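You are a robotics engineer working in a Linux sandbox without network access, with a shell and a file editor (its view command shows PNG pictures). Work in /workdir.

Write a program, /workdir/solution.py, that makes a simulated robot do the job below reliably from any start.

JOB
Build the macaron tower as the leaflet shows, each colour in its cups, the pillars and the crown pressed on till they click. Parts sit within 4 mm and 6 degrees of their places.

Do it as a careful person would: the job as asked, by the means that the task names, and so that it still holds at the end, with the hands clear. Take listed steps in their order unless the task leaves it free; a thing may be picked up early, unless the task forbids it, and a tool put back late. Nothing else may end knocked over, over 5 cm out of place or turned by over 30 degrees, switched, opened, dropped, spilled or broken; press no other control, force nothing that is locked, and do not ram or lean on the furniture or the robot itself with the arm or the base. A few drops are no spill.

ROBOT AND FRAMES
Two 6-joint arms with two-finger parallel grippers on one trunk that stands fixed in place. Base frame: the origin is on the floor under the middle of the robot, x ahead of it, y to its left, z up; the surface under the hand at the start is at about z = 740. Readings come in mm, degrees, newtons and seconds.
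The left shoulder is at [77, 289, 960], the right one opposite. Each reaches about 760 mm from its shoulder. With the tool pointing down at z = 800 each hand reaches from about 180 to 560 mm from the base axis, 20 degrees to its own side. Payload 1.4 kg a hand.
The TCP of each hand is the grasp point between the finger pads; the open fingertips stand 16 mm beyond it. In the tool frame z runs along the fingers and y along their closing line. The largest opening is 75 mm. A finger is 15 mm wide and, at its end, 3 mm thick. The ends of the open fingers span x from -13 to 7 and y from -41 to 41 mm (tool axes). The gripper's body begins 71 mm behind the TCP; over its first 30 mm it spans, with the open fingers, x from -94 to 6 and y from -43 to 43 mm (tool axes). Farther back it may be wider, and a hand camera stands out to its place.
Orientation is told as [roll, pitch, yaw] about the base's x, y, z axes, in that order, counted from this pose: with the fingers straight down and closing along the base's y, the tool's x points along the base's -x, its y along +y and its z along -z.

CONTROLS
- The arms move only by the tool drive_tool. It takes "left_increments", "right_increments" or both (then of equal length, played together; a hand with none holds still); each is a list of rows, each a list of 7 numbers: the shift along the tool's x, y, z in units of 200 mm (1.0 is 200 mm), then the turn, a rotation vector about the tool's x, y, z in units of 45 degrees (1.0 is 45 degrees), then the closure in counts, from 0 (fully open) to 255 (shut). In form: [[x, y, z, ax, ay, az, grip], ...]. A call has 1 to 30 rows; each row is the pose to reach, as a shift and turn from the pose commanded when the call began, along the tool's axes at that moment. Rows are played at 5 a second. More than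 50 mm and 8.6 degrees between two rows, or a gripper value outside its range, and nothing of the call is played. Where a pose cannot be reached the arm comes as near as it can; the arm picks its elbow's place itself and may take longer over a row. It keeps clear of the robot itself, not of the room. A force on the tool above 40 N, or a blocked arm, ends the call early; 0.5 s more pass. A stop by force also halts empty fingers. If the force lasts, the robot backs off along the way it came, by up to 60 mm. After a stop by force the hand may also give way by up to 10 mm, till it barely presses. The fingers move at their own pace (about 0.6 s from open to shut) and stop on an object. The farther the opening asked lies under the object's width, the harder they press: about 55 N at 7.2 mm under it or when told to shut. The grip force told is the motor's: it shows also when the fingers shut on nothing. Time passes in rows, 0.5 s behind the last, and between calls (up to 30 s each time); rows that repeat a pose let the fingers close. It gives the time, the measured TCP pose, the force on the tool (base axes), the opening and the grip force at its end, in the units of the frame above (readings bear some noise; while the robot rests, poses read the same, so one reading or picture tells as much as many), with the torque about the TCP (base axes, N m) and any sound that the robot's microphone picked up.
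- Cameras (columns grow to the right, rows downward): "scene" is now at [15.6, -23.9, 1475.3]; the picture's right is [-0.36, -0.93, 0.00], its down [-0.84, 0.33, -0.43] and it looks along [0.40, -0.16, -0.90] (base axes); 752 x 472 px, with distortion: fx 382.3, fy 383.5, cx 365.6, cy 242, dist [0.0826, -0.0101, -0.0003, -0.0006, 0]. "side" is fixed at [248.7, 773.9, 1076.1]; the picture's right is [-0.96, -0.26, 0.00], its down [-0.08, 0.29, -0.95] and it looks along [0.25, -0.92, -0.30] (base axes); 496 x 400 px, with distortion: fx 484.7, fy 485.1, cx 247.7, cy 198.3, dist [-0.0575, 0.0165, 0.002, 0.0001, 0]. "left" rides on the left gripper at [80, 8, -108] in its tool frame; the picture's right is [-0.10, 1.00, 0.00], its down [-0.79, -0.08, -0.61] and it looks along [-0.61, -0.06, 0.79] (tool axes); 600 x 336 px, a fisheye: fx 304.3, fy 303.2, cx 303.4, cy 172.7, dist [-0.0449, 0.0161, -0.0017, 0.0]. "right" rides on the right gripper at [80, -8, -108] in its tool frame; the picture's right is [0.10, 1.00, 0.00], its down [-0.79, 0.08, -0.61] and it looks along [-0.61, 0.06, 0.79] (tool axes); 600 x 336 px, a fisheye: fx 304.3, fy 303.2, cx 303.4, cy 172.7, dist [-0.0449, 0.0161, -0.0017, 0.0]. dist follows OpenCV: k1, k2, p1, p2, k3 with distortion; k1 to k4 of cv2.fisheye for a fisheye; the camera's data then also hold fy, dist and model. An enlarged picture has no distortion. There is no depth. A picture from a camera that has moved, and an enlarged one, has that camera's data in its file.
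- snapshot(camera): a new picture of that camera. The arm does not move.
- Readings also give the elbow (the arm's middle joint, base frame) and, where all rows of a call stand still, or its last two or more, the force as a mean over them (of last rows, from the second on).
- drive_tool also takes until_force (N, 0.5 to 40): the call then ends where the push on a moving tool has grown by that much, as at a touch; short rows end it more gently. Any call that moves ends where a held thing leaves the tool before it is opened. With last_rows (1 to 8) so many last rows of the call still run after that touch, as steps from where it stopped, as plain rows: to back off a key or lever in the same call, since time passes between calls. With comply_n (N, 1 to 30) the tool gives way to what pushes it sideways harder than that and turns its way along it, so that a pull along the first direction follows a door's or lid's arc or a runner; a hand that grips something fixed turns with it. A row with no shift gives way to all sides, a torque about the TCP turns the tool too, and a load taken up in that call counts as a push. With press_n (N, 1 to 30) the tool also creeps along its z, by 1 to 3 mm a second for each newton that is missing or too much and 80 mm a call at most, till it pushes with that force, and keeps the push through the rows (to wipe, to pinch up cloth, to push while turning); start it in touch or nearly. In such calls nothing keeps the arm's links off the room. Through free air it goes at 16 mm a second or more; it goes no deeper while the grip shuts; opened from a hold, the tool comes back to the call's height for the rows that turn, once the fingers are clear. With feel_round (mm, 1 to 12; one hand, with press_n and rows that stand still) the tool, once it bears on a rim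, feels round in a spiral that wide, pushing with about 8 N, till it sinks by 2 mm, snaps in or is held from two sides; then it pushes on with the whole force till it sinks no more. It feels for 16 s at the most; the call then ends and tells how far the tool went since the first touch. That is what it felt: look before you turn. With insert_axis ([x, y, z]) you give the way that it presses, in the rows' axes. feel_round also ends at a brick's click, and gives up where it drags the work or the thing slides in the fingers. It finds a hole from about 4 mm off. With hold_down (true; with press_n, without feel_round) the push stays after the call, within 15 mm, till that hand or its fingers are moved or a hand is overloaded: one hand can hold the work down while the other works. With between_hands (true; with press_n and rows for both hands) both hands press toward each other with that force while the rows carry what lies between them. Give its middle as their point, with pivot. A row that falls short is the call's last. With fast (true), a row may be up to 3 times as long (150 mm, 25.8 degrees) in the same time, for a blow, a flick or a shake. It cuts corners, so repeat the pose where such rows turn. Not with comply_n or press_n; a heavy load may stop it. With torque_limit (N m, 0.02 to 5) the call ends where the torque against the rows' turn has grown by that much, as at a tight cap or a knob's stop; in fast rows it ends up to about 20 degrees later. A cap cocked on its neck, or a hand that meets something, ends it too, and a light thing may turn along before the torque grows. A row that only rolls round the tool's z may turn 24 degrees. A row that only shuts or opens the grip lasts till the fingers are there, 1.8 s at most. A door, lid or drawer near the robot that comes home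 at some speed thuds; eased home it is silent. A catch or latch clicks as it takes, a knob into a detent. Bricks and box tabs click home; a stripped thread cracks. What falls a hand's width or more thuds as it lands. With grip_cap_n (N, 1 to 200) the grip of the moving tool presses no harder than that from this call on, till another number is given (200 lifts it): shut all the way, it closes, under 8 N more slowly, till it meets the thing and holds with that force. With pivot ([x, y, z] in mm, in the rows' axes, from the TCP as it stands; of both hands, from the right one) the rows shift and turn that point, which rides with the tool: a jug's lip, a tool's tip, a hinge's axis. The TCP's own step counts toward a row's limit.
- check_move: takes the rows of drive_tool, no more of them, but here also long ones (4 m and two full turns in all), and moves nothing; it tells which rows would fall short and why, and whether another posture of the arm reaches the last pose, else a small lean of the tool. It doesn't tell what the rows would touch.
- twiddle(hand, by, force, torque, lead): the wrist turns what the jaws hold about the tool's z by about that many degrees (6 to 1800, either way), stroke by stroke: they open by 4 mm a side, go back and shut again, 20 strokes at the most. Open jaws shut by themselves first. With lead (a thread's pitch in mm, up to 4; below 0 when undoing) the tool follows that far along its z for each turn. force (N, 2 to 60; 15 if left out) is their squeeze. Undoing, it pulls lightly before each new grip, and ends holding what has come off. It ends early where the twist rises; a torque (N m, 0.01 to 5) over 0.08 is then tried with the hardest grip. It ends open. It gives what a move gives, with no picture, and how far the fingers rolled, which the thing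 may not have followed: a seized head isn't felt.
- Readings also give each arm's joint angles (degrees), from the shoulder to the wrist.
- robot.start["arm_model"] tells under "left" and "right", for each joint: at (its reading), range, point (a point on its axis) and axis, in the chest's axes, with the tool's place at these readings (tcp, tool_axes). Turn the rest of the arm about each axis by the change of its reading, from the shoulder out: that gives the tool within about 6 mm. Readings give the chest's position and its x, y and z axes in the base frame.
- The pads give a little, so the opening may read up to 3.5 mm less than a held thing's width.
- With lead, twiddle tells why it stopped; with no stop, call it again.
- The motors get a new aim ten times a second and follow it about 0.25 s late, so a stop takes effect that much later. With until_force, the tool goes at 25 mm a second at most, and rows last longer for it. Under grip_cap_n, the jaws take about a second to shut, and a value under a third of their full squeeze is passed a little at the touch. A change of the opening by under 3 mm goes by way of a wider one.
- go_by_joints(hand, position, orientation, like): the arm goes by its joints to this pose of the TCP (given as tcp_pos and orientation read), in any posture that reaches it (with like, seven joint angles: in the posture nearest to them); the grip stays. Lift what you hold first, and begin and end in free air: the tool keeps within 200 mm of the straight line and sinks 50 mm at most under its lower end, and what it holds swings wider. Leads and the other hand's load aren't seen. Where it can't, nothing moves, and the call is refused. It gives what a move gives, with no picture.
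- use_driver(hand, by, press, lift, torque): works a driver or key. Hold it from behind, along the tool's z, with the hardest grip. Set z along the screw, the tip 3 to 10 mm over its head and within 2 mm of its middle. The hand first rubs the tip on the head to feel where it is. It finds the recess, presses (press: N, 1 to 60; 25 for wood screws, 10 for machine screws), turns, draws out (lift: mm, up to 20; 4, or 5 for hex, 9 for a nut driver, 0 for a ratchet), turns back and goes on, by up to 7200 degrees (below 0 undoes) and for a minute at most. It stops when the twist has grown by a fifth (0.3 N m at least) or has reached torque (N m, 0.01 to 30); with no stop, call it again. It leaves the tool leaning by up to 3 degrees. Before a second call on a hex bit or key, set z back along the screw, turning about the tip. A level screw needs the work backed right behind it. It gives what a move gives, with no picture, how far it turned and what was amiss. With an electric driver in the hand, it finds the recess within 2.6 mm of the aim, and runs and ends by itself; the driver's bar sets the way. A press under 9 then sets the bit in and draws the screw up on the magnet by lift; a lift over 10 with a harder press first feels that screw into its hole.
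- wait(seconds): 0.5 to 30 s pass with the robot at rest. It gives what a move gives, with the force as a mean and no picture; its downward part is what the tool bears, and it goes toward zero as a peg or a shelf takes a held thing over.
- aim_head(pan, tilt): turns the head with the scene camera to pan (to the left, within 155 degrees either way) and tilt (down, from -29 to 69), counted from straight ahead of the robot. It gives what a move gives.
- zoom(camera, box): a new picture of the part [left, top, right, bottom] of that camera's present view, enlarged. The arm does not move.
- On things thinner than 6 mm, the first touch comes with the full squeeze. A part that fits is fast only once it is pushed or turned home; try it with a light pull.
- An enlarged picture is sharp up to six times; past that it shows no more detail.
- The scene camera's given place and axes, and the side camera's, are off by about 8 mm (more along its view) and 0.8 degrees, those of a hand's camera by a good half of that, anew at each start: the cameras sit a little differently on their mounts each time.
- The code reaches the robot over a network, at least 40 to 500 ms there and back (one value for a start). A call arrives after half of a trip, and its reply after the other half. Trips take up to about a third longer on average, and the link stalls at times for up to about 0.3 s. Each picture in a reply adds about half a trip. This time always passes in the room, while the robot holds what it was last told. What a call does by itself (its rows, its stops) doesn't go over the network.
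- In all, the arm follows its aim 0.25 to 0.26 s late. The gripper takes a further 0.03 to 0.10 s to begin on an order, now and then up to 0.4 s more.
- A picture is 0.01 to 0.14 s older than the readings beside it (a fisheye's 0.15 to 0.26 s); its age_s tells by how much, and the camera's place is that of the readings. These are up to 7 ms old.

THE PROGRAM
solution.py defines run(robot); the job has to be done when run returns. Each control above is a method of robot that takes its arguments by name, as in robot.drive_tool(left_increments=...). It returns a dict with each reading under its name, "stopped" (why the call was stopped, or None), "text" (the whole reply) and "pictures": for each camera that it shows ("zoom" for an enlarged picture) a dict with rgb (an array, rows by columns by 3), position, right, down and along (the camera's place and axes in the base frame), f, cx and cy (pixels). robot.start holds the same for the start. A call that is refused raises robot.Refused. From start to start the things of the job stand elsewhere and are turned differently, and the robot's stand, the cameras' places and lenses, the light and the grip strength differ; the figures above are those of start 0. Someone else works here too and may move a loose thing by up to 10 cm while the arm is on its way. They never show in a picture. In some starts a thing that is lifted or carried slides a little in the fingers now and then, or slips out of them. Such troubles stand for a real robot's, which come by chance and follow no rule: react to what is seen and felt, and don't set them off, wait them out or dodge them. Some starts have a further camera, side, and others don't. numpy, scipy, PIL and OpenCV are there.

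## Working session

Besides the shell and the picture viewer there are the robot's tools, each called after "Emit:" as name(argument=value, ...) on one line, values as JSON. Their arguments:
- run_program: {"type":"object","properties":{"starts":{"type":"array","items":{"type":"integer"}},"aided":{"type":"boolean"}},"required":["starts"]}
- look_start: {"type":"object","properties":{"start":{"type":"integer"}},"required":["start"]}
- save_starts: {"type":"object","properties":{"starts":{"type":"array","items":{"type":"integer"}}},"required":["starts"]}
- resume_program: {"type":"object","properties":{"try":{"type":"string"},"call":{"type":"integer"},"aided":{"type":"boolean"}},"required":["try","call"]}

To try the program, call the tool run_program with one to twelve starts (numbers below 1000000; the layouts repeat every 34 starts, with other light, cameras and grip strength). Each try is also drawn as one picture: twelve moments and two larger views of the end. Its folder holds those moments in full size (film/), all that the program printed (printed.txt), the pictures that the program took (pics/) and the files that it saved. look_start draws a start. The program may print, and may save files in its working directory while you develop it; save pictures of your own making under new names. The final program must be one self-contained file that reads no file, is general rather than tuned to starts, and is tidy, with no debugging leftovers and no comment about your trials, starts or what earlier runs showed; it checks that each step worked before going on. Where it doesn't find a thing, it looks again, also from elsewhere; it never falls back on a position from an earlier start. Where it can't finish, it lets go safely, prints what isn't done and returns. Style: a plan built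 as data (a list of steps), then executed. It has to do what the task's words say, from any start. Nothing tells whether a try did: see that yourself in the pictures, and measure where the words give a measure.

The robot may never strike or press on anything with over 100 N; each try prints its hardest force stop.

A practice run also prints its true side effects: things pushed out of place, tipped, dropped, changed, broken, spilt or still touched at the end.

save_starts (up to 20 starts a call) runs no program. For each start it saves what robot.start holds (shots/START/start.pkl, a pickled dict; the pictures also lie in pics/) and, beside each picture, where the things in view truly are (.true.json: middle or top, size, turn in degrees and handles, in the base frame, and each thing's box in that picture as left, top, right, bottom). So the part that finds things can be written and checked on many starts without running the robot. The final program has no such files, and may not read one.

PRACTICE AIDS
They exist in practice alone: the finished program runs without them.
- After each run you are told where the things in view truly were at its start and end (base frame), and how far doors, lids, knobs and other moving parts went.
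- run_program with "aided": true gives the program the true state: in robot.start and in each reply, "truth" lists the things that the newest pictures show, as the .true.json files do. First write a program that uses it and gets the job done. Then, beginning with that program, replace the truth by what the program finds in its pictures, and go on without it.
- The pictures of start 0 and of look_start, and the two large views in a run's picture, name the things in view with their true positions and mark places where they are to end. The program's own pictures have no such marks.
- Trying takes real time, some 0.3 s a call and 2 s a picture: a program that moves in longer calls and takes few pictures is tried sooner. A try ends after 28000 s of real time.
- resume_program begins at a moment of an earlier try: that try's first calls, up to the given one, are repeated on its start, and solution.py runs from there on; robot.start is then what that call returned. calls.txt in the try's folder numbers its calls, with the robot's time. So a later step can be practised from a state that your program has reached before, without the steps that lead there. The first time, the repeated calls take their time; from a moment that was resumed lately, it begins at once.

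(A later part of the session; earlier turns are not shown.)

```bash
cd /workdir; ls; wc -l src/*.py; cat build.sh; cat dev/cfg.py; cat dev/more.py; cat dev/full.py
```

```text
__pycache__
bak
build.sh
dev
pics
runs
shots
solution.py
src
start0
    98 src/10_head.py
   181 src/20_geom.py
   349 src/30_view.py
   392 src/40_room.py
   316 src/50_hand.py
   171 src/60_survey.py
   265 src/70_grasp.py
   402 src/80_build.py
  2174 total
#!/bin/sh
# usage: build.sh [dev/tail.py]
cd /workdir
if [ -n "$1" ]; then cat src/*.py dev/wrap.py "$1" > solution.py; else cat src/*.py > solution.py; fi
python3 -m py_compile solution.py && wc -l solution.py

REPLAY, UPTO, STATE, LAST, LOST = None, 10**9, None, 99, None
exec(open('/workdir/dev/cfg.py').read())
def pz(p): return None if p is None else (p.p.copy(), p.R.copy())
def zp(t): return None if t is None else Pose(*t)
def dump_state(b):
    r=b.room; ix=lambda t: None if t is None or t not in r.things else r.things.index(t)
    return dict(things=[(t.name,pz(t.pose),ix(t.host)) for t in r.things], furn=[pz(r.tray),pz(r.leaflet),pz(r.table)], half=r.table_half, top=r.unexplored_top,
        hands={h.name:dict(errors=h.errors,mount=pz(h.mount),cast=h.cast,grip=h.grip,load=ix(h.load),hold=pz(h.hold),aim=h.aim,slack=h.slack,snags=[pz(x) for x in h.snags]) for h in b.hands}, readings={k:v for k,v in b.hands[0].readings.items() if k.startswith(('left_','right_'))})
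def load_state(b,s):
    r=b.room; r.things=[Thing(n,zp(p)) for n,p,_ in s['things']]
    for t,(_,_,h) in zip(r.things,s['things']): t.host=None if h is None else r.things[h]
    r.tray,r.leaflet,r.table=map(zp,s['furn']); r.table_half=s['half']; r.unexplored_top=s['top']
    for h in b.hands:
        d=s['hands'][h.name]; h.errors,h.mount,h.cast,h.grip,h.hold,h.aim,h.slack=d['errors'],zp(d['mount']),d['cast'],d['grip'],zp(d['hold']),d['aim'],d['slack']
        h.snags=[zp(x) for x in d.get('snags',[])]; h.load=None if d['load'] is None else r.things[d['load']]
STATES={}; CUR=[]; VIEWS={}; BUILDER=None
def trace(owner,name,before=None,after=None):
    f=owner[name] if isinstance(owner,dict) else getattr(owner,name)
    def g(*a,**k):
        c=before(*a,**k) if before else None
        try: r=f(*a,**k)
        except Trouble as e:
            if not getattr(e,'told',0): note('  !! TROUBLE in',name,':',e); e.told=1
            raise
        if after: after(r,c,*a,**k)
        return r
    owner.__setitem__(name,g) if isinstance(owner,dict) else setattr(owner,name,g)
def leanof(w): return round(float(np.degrees(np.arccos(-w.grasp.R[2,2]))))
def step_begin(b,step,*a):
    if CUR==[step]: return
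    CUR[:]=[step]
    STATES[len(REC.log)-1]=dict(dump_state(b),step=PLAN.index(step)); pickle.dump(STATES,open('states.pkl','wb')); note('STEP',PLAN.index(step),step,'t',max(e['r'].get('t') or 0 for e in REC.log[-5:]))
    if PLAN.index(step)>=LAST: raise StopIteration('missing %s'%dict(missing(b.room)))
trace(Builder,'take',lambda b,t,w: note(' take',t.name,t.pose.p,w.hand.name,'lean',leanof(w),'cost %.1f'%w.cost,'->',w.goal.p),lambda r,c,b,t,w: note('  held w',w.hand.opening,'off',(w.grasp@w.hand.hold).p))
trace(Builder,'locate',lambda b,h,t,f:t.pose,lambda v,c,b,h,t,f: note('  located',t.name,c.change_to(t.pose)[[0,1,2,5]]))
trace(globals(),'sight_tower',lambda r,v,*a:r.deck.pose,lambda ok,c,r,v,*a: note('  tower',r.deck.name,c.change_to(r.deck.pose)[[0,1,2,5]],'z0 %.1f'%(r.one('base').pose.p[2]-TABLE),'twist %.1f'%wrap(r.deck.pose.yaw-r.one('base').pose.yaw),'' if ok else 'NOT SEEN'))
trace(globals(),'review',lambda r,v:{t:t.pose.p for t in r.things},lambda _,c,r,v:[note('  MOVED',t.name,c[t],t.pose.p) for t in c if flat_distance(c[t],t.pose.p)>6])
trace(Builder,'drag',lambda b,t,w: note(' DRAG',t.name,t.pose.p,w.hand.name,'lean',leanof(w),'cost %.1f'%w.cost,'->',w.goal.p),lambda r,c,b,t,w: note('  dragged to',t.pose.p))
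trace(Builder,'attempt',step_begin);trace(Builder,'free_hands');trace(Builder,'search',lambda b,n:any(missing(b.room)[x] for x in n) and note(' SEARCH',n))
trace(Hand,'set_opening',lambda h,*a,**k:h.pose,lambda r,c,h,o,**k: note('  jaw',o,c.change_to(h.pose)[:3]))
trace(Hand,'glide',None,lambda r,c,h,g,*a,**k: note('  touch',g.change_to(h.pose),'F',h.reading('contact_force')) if k.get('touching') else 0)
trace(Builder,'sight_load',lambda b,v: v.hand.hold,lambda r,c,b,v: note('  load',c.change_to(v.hand.hold)))
trace(Hand,'settle',lambda *a:len(REC.log),lambda r,c,h,g,*a,**k: note('  settled',len(REC.log)-c,g.change_to(h.pose)[:3]))
def after_look(v,c,h,*a,**k): VIEWS[len(REC.log)-1]=dump_state(BUILDER); pickle.dump(VIEWS,open('views.pkl','wb'))
trace(Hand,'look',None,after_look)
def after_call(r,c,h,control,**k):
    extra=[l for l in r.get('text','').split('\n') if l and not l.startswith(('t:','left_','right_','chest','head','left j','right j'))]
    if control=='drive_tool' and (extra or 'press_n' in k): note('  >>',{a:b for a,b in k.items() if 'incre' not in a and a!='insert_axis'},*extra,'at',h.pose.p,'F',h.reading('contact_force'))
trace(Hand,'call',None,after_call);trace(Hand,'push',lambda h,*a:len(REC.log),lambda r,c,h,g,*a:note('  PUSHED',len(REC.log)-c))
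def after_sight(f,c,r,v,t,sp,*a):
    if CUR and sp[0]==3: note('  VERDICT',t.name,place_for(CUR[0],r).change_to(f.pose)[:3],'%.2f %d'%(f.share,f.count))
trace(Builder,'sight_in_cup',None,lambda ok,c,b,h,t,p:note('  VERDICT',t.name,p.change_to(t.pose)[:3],ok))
trace(Hand,'follow',None,lambda r,c,h,path,pace=1,touching=False:(not touching and np.linalg.norm(forward(h.name,path[-1]).p-h.read_pose.p)>10) and note('  SHORT',h.read_pose.p-forward(h.name,path[-1]).p))
trace(globals(),'sight',None,after_sight)
trace(Builder,'untwist',lambda b,m:abs(b.room.twist)>m and note(' UNTWIST',b.room.twist));trace(Builder,'find_tower',lambda b,h:note(' FIND TOWER'))
exec(open('/workdir/dev/more.py').read())
def main(robot):
    global BUILDER, survey, PLAN_TODO
    b=BUILDER=Builder(robot)
    if STATE:
        S=pickle.load(open(f'/workdir/runs/{STATE[0]}/states.pkl','rb')); s=S.get(STATE[1]) or dict(pickle.load(open(f'/workdir/runs/{STATE[0]}/views.pkl','rb'))[STATE[1]],step=S[max(c for c in S if c<=STATE[1])]['step']); load_state(b,s); b.lost_at=LOST
        for step in PLAN[:s['step']]: b.done[step]=min((t for t in b.room.things if t.name==step[1] and t.built),key=lambda t:np.linalg.norm(t.pose.p-place_for(step,b.room).p))
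        if len(STATE)>2: del PLAN[s['step']+STATE[2]:]
        b.carry_out()
    else: b.build()
    b.withdraw(); note('FINISHED')
    return b
run = wrapped(main, REPLAY, UPTO)
```

```bash
cd /workdir; cat src/10_head.py src/20_geom.py src/30_view.py
```

```text
"""Builds the macaron tower that the leaflet shows.

Each hand camera is calibrated against its own fingers, and each arm against the tower's base. Things are
found by colour and then located by fitting their outlines. The right hand builds; whatever lies beyond its
easy reach is first brought nearer. Lengths are in mm and angles in degrees.
"""
import contextlib
import functools
import itertools
import re
from collections import Counter
from dataclasses import dataclass

import cv2
import numpy as np
from scipy.linalg import block_diag
from scipy.ndimage import distance_transform_edt, map_coordinates
from scipy.optimize import least_squares
from scipy.spatial.transform import Rotation

# ---------------------------------------------------------------------------------------------- the job

# The leaflet's steps. A cup's angle is counted round the tower, as in the leaflet's view from above.
PLAN = [
    ("fill", "pink", "base", 0), ("fill", "yellow", "base", 60), ("fill", "pink", "base", 120),
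    ("fill", "yellow", "base", 180), ("fill", "pink", "base", 240), ("fill", "yellow", "base", 300),
    ("press", "long pillar", "base"),
    ("stack", "large tier", "long pillar"),
    ("fill", "green", "large tier", 45), ("fill", "brown", "large tier", 135),
    ("fill", "green", "large tier", 225), ("fill", "brown", "large tier", 315),
    ("press", "short pillar", "large tier"),
    ("stack", "small tier", "short pillar"),
    ("fill", "purple", "small tier", 30), ("fill", "purple", "small tier", 150),
    ("fill", "purple", "small tier", 270),
    ("press", "crown", "small tier"),
    ("fill", "blue", "crown", 0),
]

TABLE = 740.0
STAND_FRONT, STAND_BOTTOM, STAND_TOP, STAND_HALF_WIDTH, MAST_RADIUS = 155.0, 790.0, 852.0, 435.0, 60.0
UP = np.array([0.0, 0.0, 1.0])


@dataclass(frozen=True)
class Shape:
    """A round part. Its origin is the middle of its underside; a solid is a list of (radius, height)."""
    colour: str
    solids: tuple
    cups: tuple = ()
    cup_circle: float = 0.0
    floor: float = 0.0        # the height of the cups' floors
    seat: float = 0.0         # the height at which the tower's next part sits

    @property
    def radius(self):
        return max(r for solid in self.solids for r, _ in solid)

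    @property
    def height(self):
        return max(z for solid in self.solids for _, z in solid)


def cylinder(radius, low, high, bevel=0.7):
    return (radius, low), (radius, high - bevel), (radius - bevel, high)


def pillar(body):
    return Shape("gold", (cylinder(12.7, 0, body), cylinder(7.7, body, body + 22, 1.2),
                          cylinder(5.7, body + 22, body + 35.7, 1.2)), seat=body)


CUP_INNER, CUP_LIP, CUP_OUTER, CUP_HEIGHT = 17.3, 22.5, 23.7, 5.0
RING = cylinder(CUP_OUTER, 0, CUP_HEIGHT)
MACARON = ((10, 0), (17, 2), (19.5, 4.6), (20.6, 8), (20.6, 18), (19.5, 21.4), (17, 24), (10, 26))
FLAVOURS = ("pink", "yellow", "green", "brown", "purple", "blue")
# How a part may land when it has slipped. Its shape then only covers the place where it is touched.
ON_EDGE = {f"{flavour} on edge": flavour for flavour in FLAVOURS}
ON_SIDE = {f"{name} on its side": name for name in ("crown", "long pillar", "short pillar")}
FALLEN = {**ON_EDGE, **ON_SIDE}
SHAPES = {
    "base": Shape("white", (((97.6, 0),) + cylinder(99, 2, 18, 2), cylinder(15.5, 18, 30), cylinder(5.6, 30, 44, 1.2)),
                  (0, 60, 120, 180, 240, 300), 68.0, 18.0, 30.0),
    "large tier": Shape("white", (cylinder(80, 0, 5), cylinder(15, 5, 22)), (45, 135, 225, 315), 52.0, 5.0, 22.0),
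    "small tier": Shape("white", (cylinder(70, 0, 5), cylinder(15, 5, 22)), (30, 150, 270), 42.0, 5.0, 22.0),
    "long pillar": pillar(52.5),
    "short pillar": pillar(38),
    "crown": Shape("gold", (cylinder(12.7, 0, 36), cylinder(24.3, 36, 44, 1)), (0,), 0.0, 39.5),
    **{flavour: Shape(flavour, (MACARON,)) for flavour in FLAVOURS},
    **{name: Shape(flavour, (cylinder(22, 0, 41),)) for name, flavour in ON_EDGE.items()},
    **{name: Shape("gold", (cylinder(24.3, 0, 47) if part == "crown" else cylinder(12.7, 0, 25.4),))
       for name, part in ON_SIDE.items()},
}


class Trouble(Exception):
    """A step did not come off."""


# ---------------------------------------------------------------------------------------------- geometry

def turn(vector):
    """The rotation matrix of a rotation vector."""
    return Rotation.from_rotvec(vector, degrees=True).as_matrix()


def turn_of(matrix):
    return Rotation.from_matrix(matrix).as_rotvec(degrees=True)


def about_x(angle):
    c, s = np.cos(np.radians(angle)), np.sin(np.radians(angle))
    return np.array([[1, 0, 0], [0, c, -s], [0, s, c]])


def about_y(angle):
    c, s = np.cos(np.radians(angle)), np.sin(np.radians(angle))
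    return np.array([[c, 0, s], [0, 1, 0], [-s, 0, c]])


def about_z(angle):
    c, s = np.cos(np.radians(angle)), np.sin(np.radians(angle))
    return np.array([[c, -s, 0], [s, c, 0], [0, 0, 1]])


def unit(vectors):
    return vectors / (np.linalg.norm(vectors, axis=-1, keepdims=True) + 1e-12)


def heading(vector):
    return np.degrees(np.arctan2(vector[1], vector[0]))


def toward(angle):
    return about_z(angle)[:, 0]


def wrap(angle, period=360):
    return (angle + period / 2) % period - period / 2


def flat_distance(a, b):
    return float(np.hypot(a[0] - b[0], a[1] - b[1]))


def circle(count):
    angles = np.linspace(0, 2 * np.pi, count, endpoint=False)
    return np.stack([np.cos(angles), np.sin(angles), 0 * angles], -1)


class Pose:
    """A place p and axes R (as columns)."""

    def __init__(self, p, R=None):
        self.p = np.array(p, float)
        self.R = np.eye(3) if R is None else R

    def __matmul__(self, other):
        return Pose(self.at(other.p), self.R @ other.R)

    def at(self, points):
        return np.asarray(points, float) @ self.R.T + self.p

    def local(self, points):
        return (np.asarray(points, float) - self.p) @ self.R

    def inverse(self):
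        return Pose(-self.p @ self.R, self.R.T)

    def shifted(self, shift):
        return Pose(self.p + shift, self.R)

    def nudged(self, change):
        return Pose(self.p + change[:3], turn(change[3:6]) @ self.R)

    def change_to(self, other):
        return np.r_[other.p - self.p, turn_of(other.R @ self.R.T)]

    @property
    def yaw(self):
        return heading(self.R[:, 0])

    @property
    def tilt(self):
        return np.degrees(np.arccos(np.clip(self.R[2, 2], -1, 1)))


def upright(pose):
    return Pose(pose.p, about_z(pose.yaw))


# ---------------------------------------------------------------------------------------------- the arms' joints

TOOL_DOWN = np.diag([-1.0, 1.0, -1.0])
SIDE = {"left": -1, "right": 1}
SHOULDER = {"left": np.array([60.0, 300.0, 960.0]), "right": np.array([60.0, -300.0, 960.0])}
UPPER_ARM, FOREARM, WRIST = 264.0, np.array([245.0, 0.0, 60.0]), 74.0
WRIST_TO_TCP = np.array([44.0, 0.0, 166.3])
JOINT_RANGE = np.array([[-148, 173], [-88, 118], [2, 175], [-88, 88], [2, 178], [-118, 118]])


def tool_axes(bearing, pitch, roll=0.0):
    """The fingers point down, are swung out by pitch toward the bearing, and rolled about their own length."""
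    return about_z(bearing) @ about_y(-pitch) @ about_z(roll) @ TOOL_DOWN


def chain(hand, q):
    """The tool's pose and the places of shoulder, elbow, forearm's end and wrist at the joint angles q."""
    side = SIDE[hand]
    plane = about_z(side * q[0])
    shoulder = SHOULDER[hand] + 20 * plane[:, 0]
    elbow = shoulder + UPPER_ARM * (plane @ about_y(q[1]))[:, 2]
    knuckle = elbow + plane @ about_y(q[1] + q[2] - 90) @ FOREARM
    axes = plane @ about_y(q[1] + q[2] + q[3] - 180)
    wrist = knuckle - WRIST * axes[:, 2]
    tool = axes @ about_x(-side * (q[4] - 90)) @ about_z(-side * q[5]) @ TOOL_DOWN
    return Pose(wrist + tool @ WRIST_TO_TCP, tool), (shoulder, elbow, knuckle, wrist), axes


def forward(hand, q):
    return chain(hand, q)[0]


def inverse(hand, pose):
    """The joint angles, elbow up, that come nearest to a pose."""
    side = SIDE[hand]
    wrist = pose.at(-WRIST_TO_TCP) - SHOULDER[hand]
    bearing = heading(wrist)
    m = about_z(-bearing) @ pose.R @ TOOL_DOWN
    pitch = np.arctan2(m[0, 2], m[2, 2])
    swing, spin = np.degrees([np.arcsin(-m[1, 2]), np.arctan2(m[1, 0], m[1, 1])])
    out, up = np.hypot(wrist[0], wrist[1]) - 20 + WRIST * np.sin(pitch), wrist[2] + WRIST * np.cos(pitch)
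    fore = np.linalg.norm(FOREARM)
    span = np.clip(np.hypot(out, up), 60, UPPER_ARM + fore - 0.01)
    lift = np.arctan2(out, up) - np.arccos((UPPER_ARM ** 2 + span ** 2 - fore ** 2) / (2 * UPPER_ARM * span))
    bend = (np.pi - np.arccos((UPPER_ARM ** 2 + fore ** 2 - span ** 2) / (2 * UPPER_ARM * fore))
            + np.arctan2(FOREARM[2], FOREARM[0]))
    lift, bend, pitch = np.degrees([lift, bend, pitch])
    return np.array([side * bearing, lift, bend, pitch + 180 - lift - bend, 90 - side * swing, -side * spin])


def gravity_arms(hand, q):
    """How hard the arm's weight turns each joint; about 1 at full stretch."""
    tool, joints, axes = chain(hand, q)
    middles = np.vstack([(np.array(joints[:-1]) + joints[1:]) / 2, tool.at([-44, 0, -110])])
    masses = np.array([1.4, 1.2, 0.7, 0.8])
    moments = np.array([masses[k:] @ (middles[k:] - joint) for k, joint in enumerate(joints)])
    torques = moments[:, [1, 0, 2]] * [-1, 1, 0]
    return np.r_[0, torques[:3] @ axes[:, 1] / [1500, 650, 130], -SIDE[hand] * torques[3] @ axes[:, 0] / 45, 0]


def gripper_spheres(opening):
    """Spheres (x, y, z, radius) that cover the gripper and its camera, in tool axes."""
    front = [(7, 0, 16), (7, 3, 16), (7, 0, 8), (7, 4.5, 8), (7, 0, 0), (7, 6, 0), (7, 7, -8), (7, 0, -16),
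             (7, 10, -16), (7, 13, -24), (7, 0, -32), (7, 17, -32), (7, 27, -46), (7, 0, -48), (7, 28, -62)]
    back = [(-1, 3, 16), (-8, 0, 16), (-8, 3, 16), (-15, 2, 8), (-22, 3, 0), (-22, 7, -12), (-30, 3, -9),
            (-38, 4, -18), (-25, 14, -32), (-47, 5, -27), (-57, 6, -36), (-35, 24, -52), (-75, 10, -46),
            (-65, 24, -54), (-94, 0, -52), (-94, 22, -54)]
    finger = np.c_[np.array(front + back) + [0, opening / 2, 0], np.zeros(len(front + back))]
    finger[:, 3] = np.clip(-0.08 * finger[:, 2], 0, 4)
    palm = [(x, y, -86, 20) for x in (-78, -44, -10) for y in (-28, 0, 28)]
    barrel = [(-44, 0, z, 35) for z in (-115, -145, -175)]
    rod = [(x, 0, -119, 8) for x in (0, 15, 30, 45, 60)]
    return np.vstack([finger, finger * [1, -1, 1, 1], palm, barrel, rod])


def arm_spheres(hand, q, tool_spheres):
    """Spheres that cover the tool, the links from the elbow on, and the shoulder with the upper arm."""
    tool, (shoulder, elbow, knuckle, wrist), axes = chain(hand, q)
    links = np.vstack([np.c_[np.linspace(elbow, knuckle, 6), np.full(6, 55)], np.r_[(knuckle + wrist) / 2, 45],
                       np.r_[wrist + 50 * axes[:, 0], 40], np.r_[wrist + 78 * axes[:, 0], 40]])
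    root = np.c_[[SHOULDER[hand] - 40 * UP, *np.linspace(shoulder, elbow, 7)[:4]], [60, 62, 55, 50, 50]]
    return np.c_[tool.at(tool_spheres[:, :3]), tool_spheres[:, 3]], links, root


def apart(spheres, others):
    """Each sphere's distance from the nearest of the others."""
    return (np.linalg.norm(spheres[:, None, :3] - others[:, :3], axis=-1) - others[:, 3]).min(1) - spheres[:, 3]


# ---------------------------------------------------------------------------------------------- pictures

# Tints as (log red/green, log blue/green), with the table's own tint as the point of reference.
TINT = {name: np.array(tint) for name, tint in {
    "table": (-0.15, 0.10), "white": (0.03, -0.08), "gold": (0.25, -0.83), "pink": (0.50, 0.12),
    "yellow": (0.14, -0.84), "green": (-0.22, -0.56), "brown": (0.35, -0.31), "purple": (0.25, 0.37),
    "blue": (-0.42, 0.21)}.items()}
GOLDEN = {"gold", "yellow", "brown"}


def least_likeness(colour):
    """Gold mirrors what is round it, and so may look faint."""
    return 0.15 if colour == "gold" else 0.3


def finger_outline(opening):
    """The two fingers' outlines as the hand camera sees them, in tool axes."""
    one = np.array([(7, 16.0, -32), (7, 12.7, -24), (7, 9.3, -16), (7, 6.8, -8), (7, 5.5, 0), (7, 4.15, 8),
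                    (7, 2.85, 15), (7, 2.4, 16), (7, 0, 16), (-2.5, 0, 16), (-6.2, 0, 13), (-10.9, 0, 8),
                    (-17.7, 0, 0), (-24.7, 0, -10), (-30.9, 0, -20), (-37.3, 0, -30)]) + [0, opening / 2, 0]
    return one, one * [1, -1, 1]


def square(size):
    return np.ones((size, size), np.uint8)


def tints(rgb):
    logs = np.log(rgb + 4)
    return np.stack([logs[..., 0] - logs[..., 1], logs[..., 2] - logs[..., 1]], -1)


class View:
    """A hand camera's picture, with the camera's calibrated pose."""

    def __init__(self, picture, hand):
        self.hand, self.joints, self.opening = hand, hand.joints, hand.opening
        self.place()
        self.focal = np.array([picture["f"], picture.get("fy", picture["f"])])
        self.centre = np.array([picture["cx"], picture["cy"]])
        self.bend = picture["dist"] if picture.get("model") == "fisheye" else None
        self.rgb = cv2.GaussianBlur(picture["rgb"].astype(np.float32), (0, 0), 0.8)
        self.shape = self.rgb.shape[:2]
        self.hand_mask = self.mask_hand()

    @property
    def value(self):
        return self.rgb.max(-1)

    def place(self):
        self.tool = self.hand.pose_at(self.joints)
        self.camera = self.tool @ self.hand.mount

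    def fisheye_gain(self, angle):
        return 1 + sum(k * angle ** (2 * i + 2) for i, k in enumerate(self.bend))

    def project(self, points, camera=None):
        local = (camera or self.camera).local(points)
        if self.bend is None:
            return local[..., :2] / np.maximum(local[..., 2:], 1.0) * self.focal + self.centre
        off = np.hypot(local[..., 0], local[..., 1]) + 1e-9
        angle = np.minimum(np.arctan2(off, local[..., 2]), 1.6)
        return local[..., :2] * (angle * self.fisheye_gain(angle) / off)[..., None] * self.focal + self.centre

    def rays(self, pixels):
        xy = (np.asarray(pixels, float) - self.centre) / self.focal
        if self.bend is None:
            return unit(np.concatenate([xy, np.ones_like(xy[..., :1])], -1)) @ self.camera.R.T
        angle = bent = np.linalg.norm(xy, axis=-1, keepdims=True) + 1e-9
        for _ in range(5):
            angle = bent / self.fisheye_gain(angle)
        return np.concatenate([xy * np.sin(angle) / bent, np.cos(angle)], -1) @ self.camera.R.T

    def on_level(self, pixels, z):
        rays = self.rays(pixels)
        return self.camera.p + rays * (z - self.camera.p[2]) / np.minimum(rays[..., 2:], -1e-3)

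    def shows(self, point):
        column, row = self.project(point)
        return (0 < column < self.shape[1] and 0 < row < self.shape[0]
                and flat_distance(point, self.camera.p) < 2.2 * (self.camera.p[2] - point[2])
                and self.hand.room.is_in_sight(self.camera.p, point))

    def scale(self, point):
        """Pixels for each mm at a point."""
        across = unit(np.cross(point - self.camera.p, self.camera.R[:, 1]))
        return float(np.linalg.norm(self.project(point + across) - self.project(point)))

    def sample(self, image, pixels, outside=0.0):
        return map_coordinates(image, [pixels[..., 1], pixels[..., 0]], order=1, cval=outside, output=float)

    def measure(self, colour, rgb):
        """Two measures of a colour. The likeness is 1 on that colour, 0 on white or on the table and less on other
        colours. The strength grows in step with the colour's share of a pixel, so it is true to edges."""
        origin = TINT["table" if colour in ("blue", "white") else "white"]
        span = np.linalg.norm(TINT[colour] - origin)
        way, origin = (TINT[colour] - origin) / span, origin + self.hand.cast
        offset = tints(rgb) - origin
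        aside = np.maximum(np.abs(offset @ [way[1], -way[0]]) - 0.2 * span, 0)
        likeness = np.maximum(np.minimum(offset @ way, span) - aside, -0.5 * span) / span
        return likeness, ((rgb[..., ::2] + 4) * np.exp(-origin) - rgb[..., 1:2] - 4) @ way

    def likeness(self, colour):
        return self.measure(colour, self.rgb)[0].astype(np.float32)

    def mask_hand(self):
        mask, margin = np.zeros(self.shape, np.uint8), self.focal[0] / 110
        for side, outline in zip((1, -1), finger_outline(self.opening)):
            root = np.array([(-48, 0, -45), (-60, 0, -60), (7, 0, -60), (7, 30, -60), (7, 27, -46)])
            root = (root + [0, self.opening / 2, 0]) * [1, side, 1]
            self.paint(mask, [self.project(self.tool.at(np.vstack([outline, root])))], margin)
        palm = [(7, y, -56) for y in np.linspace(-62, 62, 9)] + [(30, y, -100) for y in np.linspace(62, -62, 9)]
        self.paint(mask, [self.project(self.tool.at(palm))], margin)
        mask[self.value < 10] = 1
        return mask

    def paint(self, mask, borders, margin=0.0, value=1):
        """Marks the area between the borders, and a margin of so many pixels round it."""
        borders = [np.round(np.clip(border, -4000, 4000)).astype(np.int32) for border in borders]
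        cv2.fillPoly(mask, borders, value)
        if margin > 0.5:
            cv2.polylines(mask, borders, True, value, 2 * round(margin))

    def far_to_near(self, pieces):
        """The pieces in an order in which each may cover those before it."""
        plates = sorted((piece for piece in pieces if piece.is_plate), key=lambda plate: -plate.radius)

        def key(piece):
            foot = next((plate for plate in plates if flat_distance(plate.pose.p, piece.pose.p) < plate.radius), piece)
            return -flat_distance(self.camera.p, foot.pose.p), piece.level, -flat_distance(self.camera.p, piece.pose.p)

        return sorted(pieces, key=key)

    def hidden(self, scene=(), piece=None):
        """Where a piece of a scene cannot be made out: behind the hand or other pieces, or before its like."""
        mask, in_front = np.zeros(self.shape, np.uint8), piece is None
        for other in scene:
            if other is piece:
                in_front = True
            elif in_front or other.colour == piece.colour or {other.colour, piece.colour} <= GOLDEN:
                doubt = 0.5 if other.solid is RING or piece and np.array_equal(other.pose.p, piece.pose.p) else 1.5
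                distance = np.linalg.norm(other.pose.p - self.camera.p)
                self.paint(mask, other.borders(self), doubt * self.focal[0] / distance)
            else:
                self.paint(mask, other.borders(self), 0, 0)
        return mask | self.hand_mask


# ---------------------------------------------------------------------------------------------- outlines

@functools.lru_cache(maxsize=None)
def cloud(solid):
    ring = circle(96 if solid[0][0] > 50 else 48)
    return np.vstack([ring * radius + UP * z for radius, z in solid])


class Piece:
    """One solid of a part, or the ring of one of its cups."""

    def __init__(self, colour, solid, pose, level):
        self.colour, self.solid, self.pose, self.level = colour, solid, pose, level
        self.points, self.radius, self.drawn = pose.at(cloud(solid)), max(r for r, _ in solid), None
        self.is_plate = self.radius > 50

    def moved(self, motion):
        return Piece(self.colour, self.solid, motion @ self.pose, self.level)

    def hole(self, view):
        """The edge of what shows through a ring, and the ring's outward directions there."""
        eye, ways = self.pose.local(view.camera.p), circle(32)
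        steep = ways @ eye - CUP_INNER > eye[2] * (CUP_LIP - CUP_INNER) / CUP_HEIGHT
        return self.pose.at(np.where(steep[:, None], ways * CUP_LIP + UP * CUP_HEIGHT, ways * CUP_INNER)), ways

    def borders(self, view):
        if self.drawn is None:
            self.drawn = [cv2.convexHull(view.project(self.points).astype(np.float32))[:, 0]]
            if self.solid is RING:
                self.drawn.append(view.project(self.hole(view)[0]))
        return self.drawn

    def edges(self, view):
        """Points along its edges, and the edges' outward normals in the picture."""
        count = 36 if self.solid is RING else 96 if self.is_plate else 72 if self.solid is MACARON else 48
        points, normals = silhouette(view, self.points, count)
        if self.solid is not RING:
            return points, normals
        inner, ways = self.hole(view)
        tangents = unit(view.project(inner + np.cross(UP, ways) @ self.pose.R.T) - view.project(inner))
        return np.vstack([points, inner]), np.vstack([normals, tangents[:, ::-1] * [1, -1]])


def lying(name):
    """A fallen part's pose in level axes. A gold part's foot points along x, away from where it is held."""
    if name in ON_EDGE:
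        return Pose([0, 13, 20.6], about_x(90))
    slope, held_at = (17.9, 40) if ON_SIDE[name] == "crown" else (0, 29)
    return Pose(np.cos(np.radians(slope)) * np.array([held_at, 0, 12.7]), about_y(slope - 90))


def pieces_of(name, pose):
    if name in FALLEN:
        return pieces_of(FALLEN[name], pose @ lying(name))
    shape, level = SHAPES[name], pose.p[2]
    pieces = [Piece("gold" if solid[0][0] < 10 else shape.colour, solid, pose, level + solid[0][1])
              for solid in shape.solids]
    if shape.colour == "white":
        pieces += [Piece("gold", RING, pose @ Pose(middle), level + 0.5) for middle in cup_places(name)]
    return pieces


def cup_places(name):
    shape = SHAPES[name]
    return [toward(angle) * shape.cup_circle + UP * shape.floor for angle in shape.cups]


def silhouette(view, points, count):
    """Points along the outline of a convex cloud, and the outline's outward normals in the picture."""
    pixels = view.project(points)
    order = cv2.convexHull(pixels.astype(np.float32), returnPoints=False)[:, 0]
    order = np.r_[order, order[0]]
    length = np.r_[0, np.cumsum(np.linalg.norm(np.diff(pixels[order], axis=0), axis=1))]
    at = np.linspace(0, length[-1], count, endpoint=False)

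    def along(values, where):
        return np.stack([np.interp(where % (length[-1] + 1e-9), length, v) for v in values[order].T], -1)

    step = length[-1] / count / 3
    tangents = unit(along(pixels, at + step) - along(pixels, at - step))
    normals = tangents[:, ::-1] * [1, -1]
    if np.sum(normals * (along(pixels, at) - pixels.mean(0))) < 0:
        normals = -normals
    return along(points, at), normals


def find_edges(view, colour, pixels, normals, reach, hidden):
    """Looks along each normal for the place where the colour ends. Gives the offsets, and which can be seen
    and which were found."""
    steps = np.arange(-reach - 3, reach + 3.1, 0.5)
    line = pixels[:, None] + steps[:, None] * normals[:, None]
    like, strength = view.measure(colour, np.stack([view.sample(view.rgb[..., k], line) for k in range(3)], -1))
    blocked = view.sample(hidden, line, 1.0) > 0
    slope = strength[:, 3:-5] - strength[:, 5:-3]
    usable = like[:, :-8] > np.maximum(like[:, 8:] + 0.25, least_likeness(colour))
    usable &= ~blocked[:, 4:-4] & ~blocked[:, 8:]
    steps = steps[4:-4]
    merit = slope / (np.abs(strength[:, :-8]) + 10) * (1 - 0.3 * (steps / steps[-1]) ** 2)
    peaks = (slope[:, 1:-1] >= slope[:, :-2]) & (slope[:, 1:-1] >= slope[:, 2:])
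    usable[:, 1:-1] &= peaks
    best = np.argmax(np.where(usable, merit, -1)[:, 1:-1], axis=1) + 1
    rows = np.arange(len(best))
    before, peak, after = (slope[rows, best + k] for k in (-1, 0, 1))
    offsets = steps[best] + 0.5 * np.clip(0.5 * (before - after) / (before - 2 * peak + after - 1e-9), -1, 1)
    return offsets, ~blocked[:, blocked.shape[1] // 2], usable[rows, best]


def trace_edges(view, pieces, others, reach):
    """For each point on the pieces' edges: the point, its normal, how far off the picture has that edge, whether
    it ought to show, whether it does, and whether it is a ring's."""
    found, scene = [], view.far_to_near(pieces + others)
    for piece in pieces:
        if piece.colour != "white" or piece.is_plate:
            points, normals = piece.edges(view)
            offsets, visible, shown = find_edges(view, piece.colour, view.project(points), normals, reach,
                                                 view.hidden(scene, piece))
            keep = shown | (piece.colour != "white")
            found.append([v[keep] for v in (points, normals, offsets, visible, shown,
                                            np.full(len(points), piece.solid is RING))])
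    return [np.concatenate(values) for values in zip(*found)]


@dataclass
class Fit:
    pose: Pose
    visible: int = 0              # how many of the outline's points ought to show
    count: int = 0                # at how many of them an edge lies
    information: np.ndarray = None

    @property
    def share(self):
        return self.count / max(self.visible, self.count, 1)

    @property
    def good(self):
        return self.share > 0.6 and self.count > 14


def fit_outline(view, pieces, guess, spread, others=(), reach=5.0, axes=np.eye(3)):
    """Moves pieces that stand at a guessed pose onto the picture's edges. spread says how far the place (3) and
    the turn (3) may lie from the guess, along the given axes; the other pieces stay where they are."""
    scale, pose, fit = view.scale(guess.p), guess, Fit(guess)
    noise = 0.5 + 0.25 * scale
    root = block_diag(axes, axes, 1) / np.maximum(np.r_[spread, 0.4], 1e-3)
    prior = root @ root.T
    for span in (reach, reach, reach / 2, 1.5, 1.2):
        motion = pose @ guess.inverse()
        moved = [piece.moved(motion) for piece in pieces]
        points, normals, offsets, visible, shown, ring = trace_edges(view, moved, list(others), max(2.0, span * scale))
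        if shown.sum() < 10:
            return Fit(guess, visible.sum())
        points, normals, offsets = points[shown], normals[shown], offsets[shown]
        pixels, local = view.project(points), pose.local(points)
        slopes = np.stack([np.sum((view.project(pose.nudged(0.01 * way).at(local)) - pixels) * normals, 1) / 0.01
                           for way in np.eye(6)] + [ring[shown]], -1)
        pull = prior @ np.r_[pose.change_to(guess), 0]
        change = np.zeros(7)
        for width in (4, 2, 1, 1, 1):
            weights = 1 / (1 + ((offsets - slopes @ change) / (width * noise)) ** 2) / (2 * noise) ** 2
            information = slopes.T @ (slopes * weights[:, None])
            change = np.linalg.solve(information + prior, slopes.T @ (weights * offsets) + pull)
        pose = pose.nudged(change)
        count = int(np.sum(np.abs(offsets - slopes @ change) < 1.6 * noise))
        lost_to_ring_width = np.outer(information[6, :6], information[6, :6]) / (information + prior)[6, 6]
        fit = Fit(pose, visible.sum(), count, information[:6, :6] - lost_to_ring_width)
    return fit


def fit_part(view, name, guess, spread, others=(), reach=5.0, axes=np.eye(3)):
    return fit_outline(view, pieces_of(name, guess), guess, spread, others, reach, axes)


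def nominal_mount(hand):
    side = SIDE[hand]
    along, right = unit(np.array([-0.609, 0.0605 * side, 0.791])), np.array([0.0975 * side, 0.995, 0.0])
    right = unit(right - along * (right @ along))
    return Pose([80, -8 * side, -108], np.array([right, np.cross(along, right), along]).T)


def fit_mount(view, mount):
    """The camera's true place on the hand, from where the open fingers show; and the fit's error in pixels."""
    low, high = np.percentile(view.value, [12, 70])
    core = cv2.morphologyEx((view.value < 0.65 * low + 0.35 * high).astype(np.uint8), cv2.MORPH_OPEN, square(5))
    _, labels = cv2.connectedComponents(core)
    dark = (cv2.dilate(core * np.isin(labels, labels[-1]), square(7)) > 0) & (view.value < (low + high) / 2)
    distance = np.where(dark, 0.5 - distance_transform_edt(dark), distance_transform_edt(~dark) - 0.5)
    distance = cv2.GaussianBlur(distance, (0, 0), 0.7)
    points = np.vstack([np.linspace(a, b, 4, endpoint=False) for outline in finger_outline(view.opening)
                        for a, b in zip(outline, outline[1:])])

    def misses(change):
        return view.sample(distance, view.project(points, mount.nudged(change)), 10.0)

    grid = [np.r_[shift, 0, 0, 0] for shift in itertools.product(range(-15, 16, 3), repeat=3)]
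    grid.sort(key=lambda change: np.minimum(np.abs(misses(change)), 15).sum())
    fits = [least_squares(lambda x: np.r_[misses(x) / 2, x[:3] / 5, x[3:] / 0.08], start, loss="soft_l1", f_scale=0.5)
            for start in grid[:6]]
    change = min(fits, key=lambda fit: fit.cost).x
    return mount.nudged(change), float(np.percentile(np.abs(misses(change)), 70))
```

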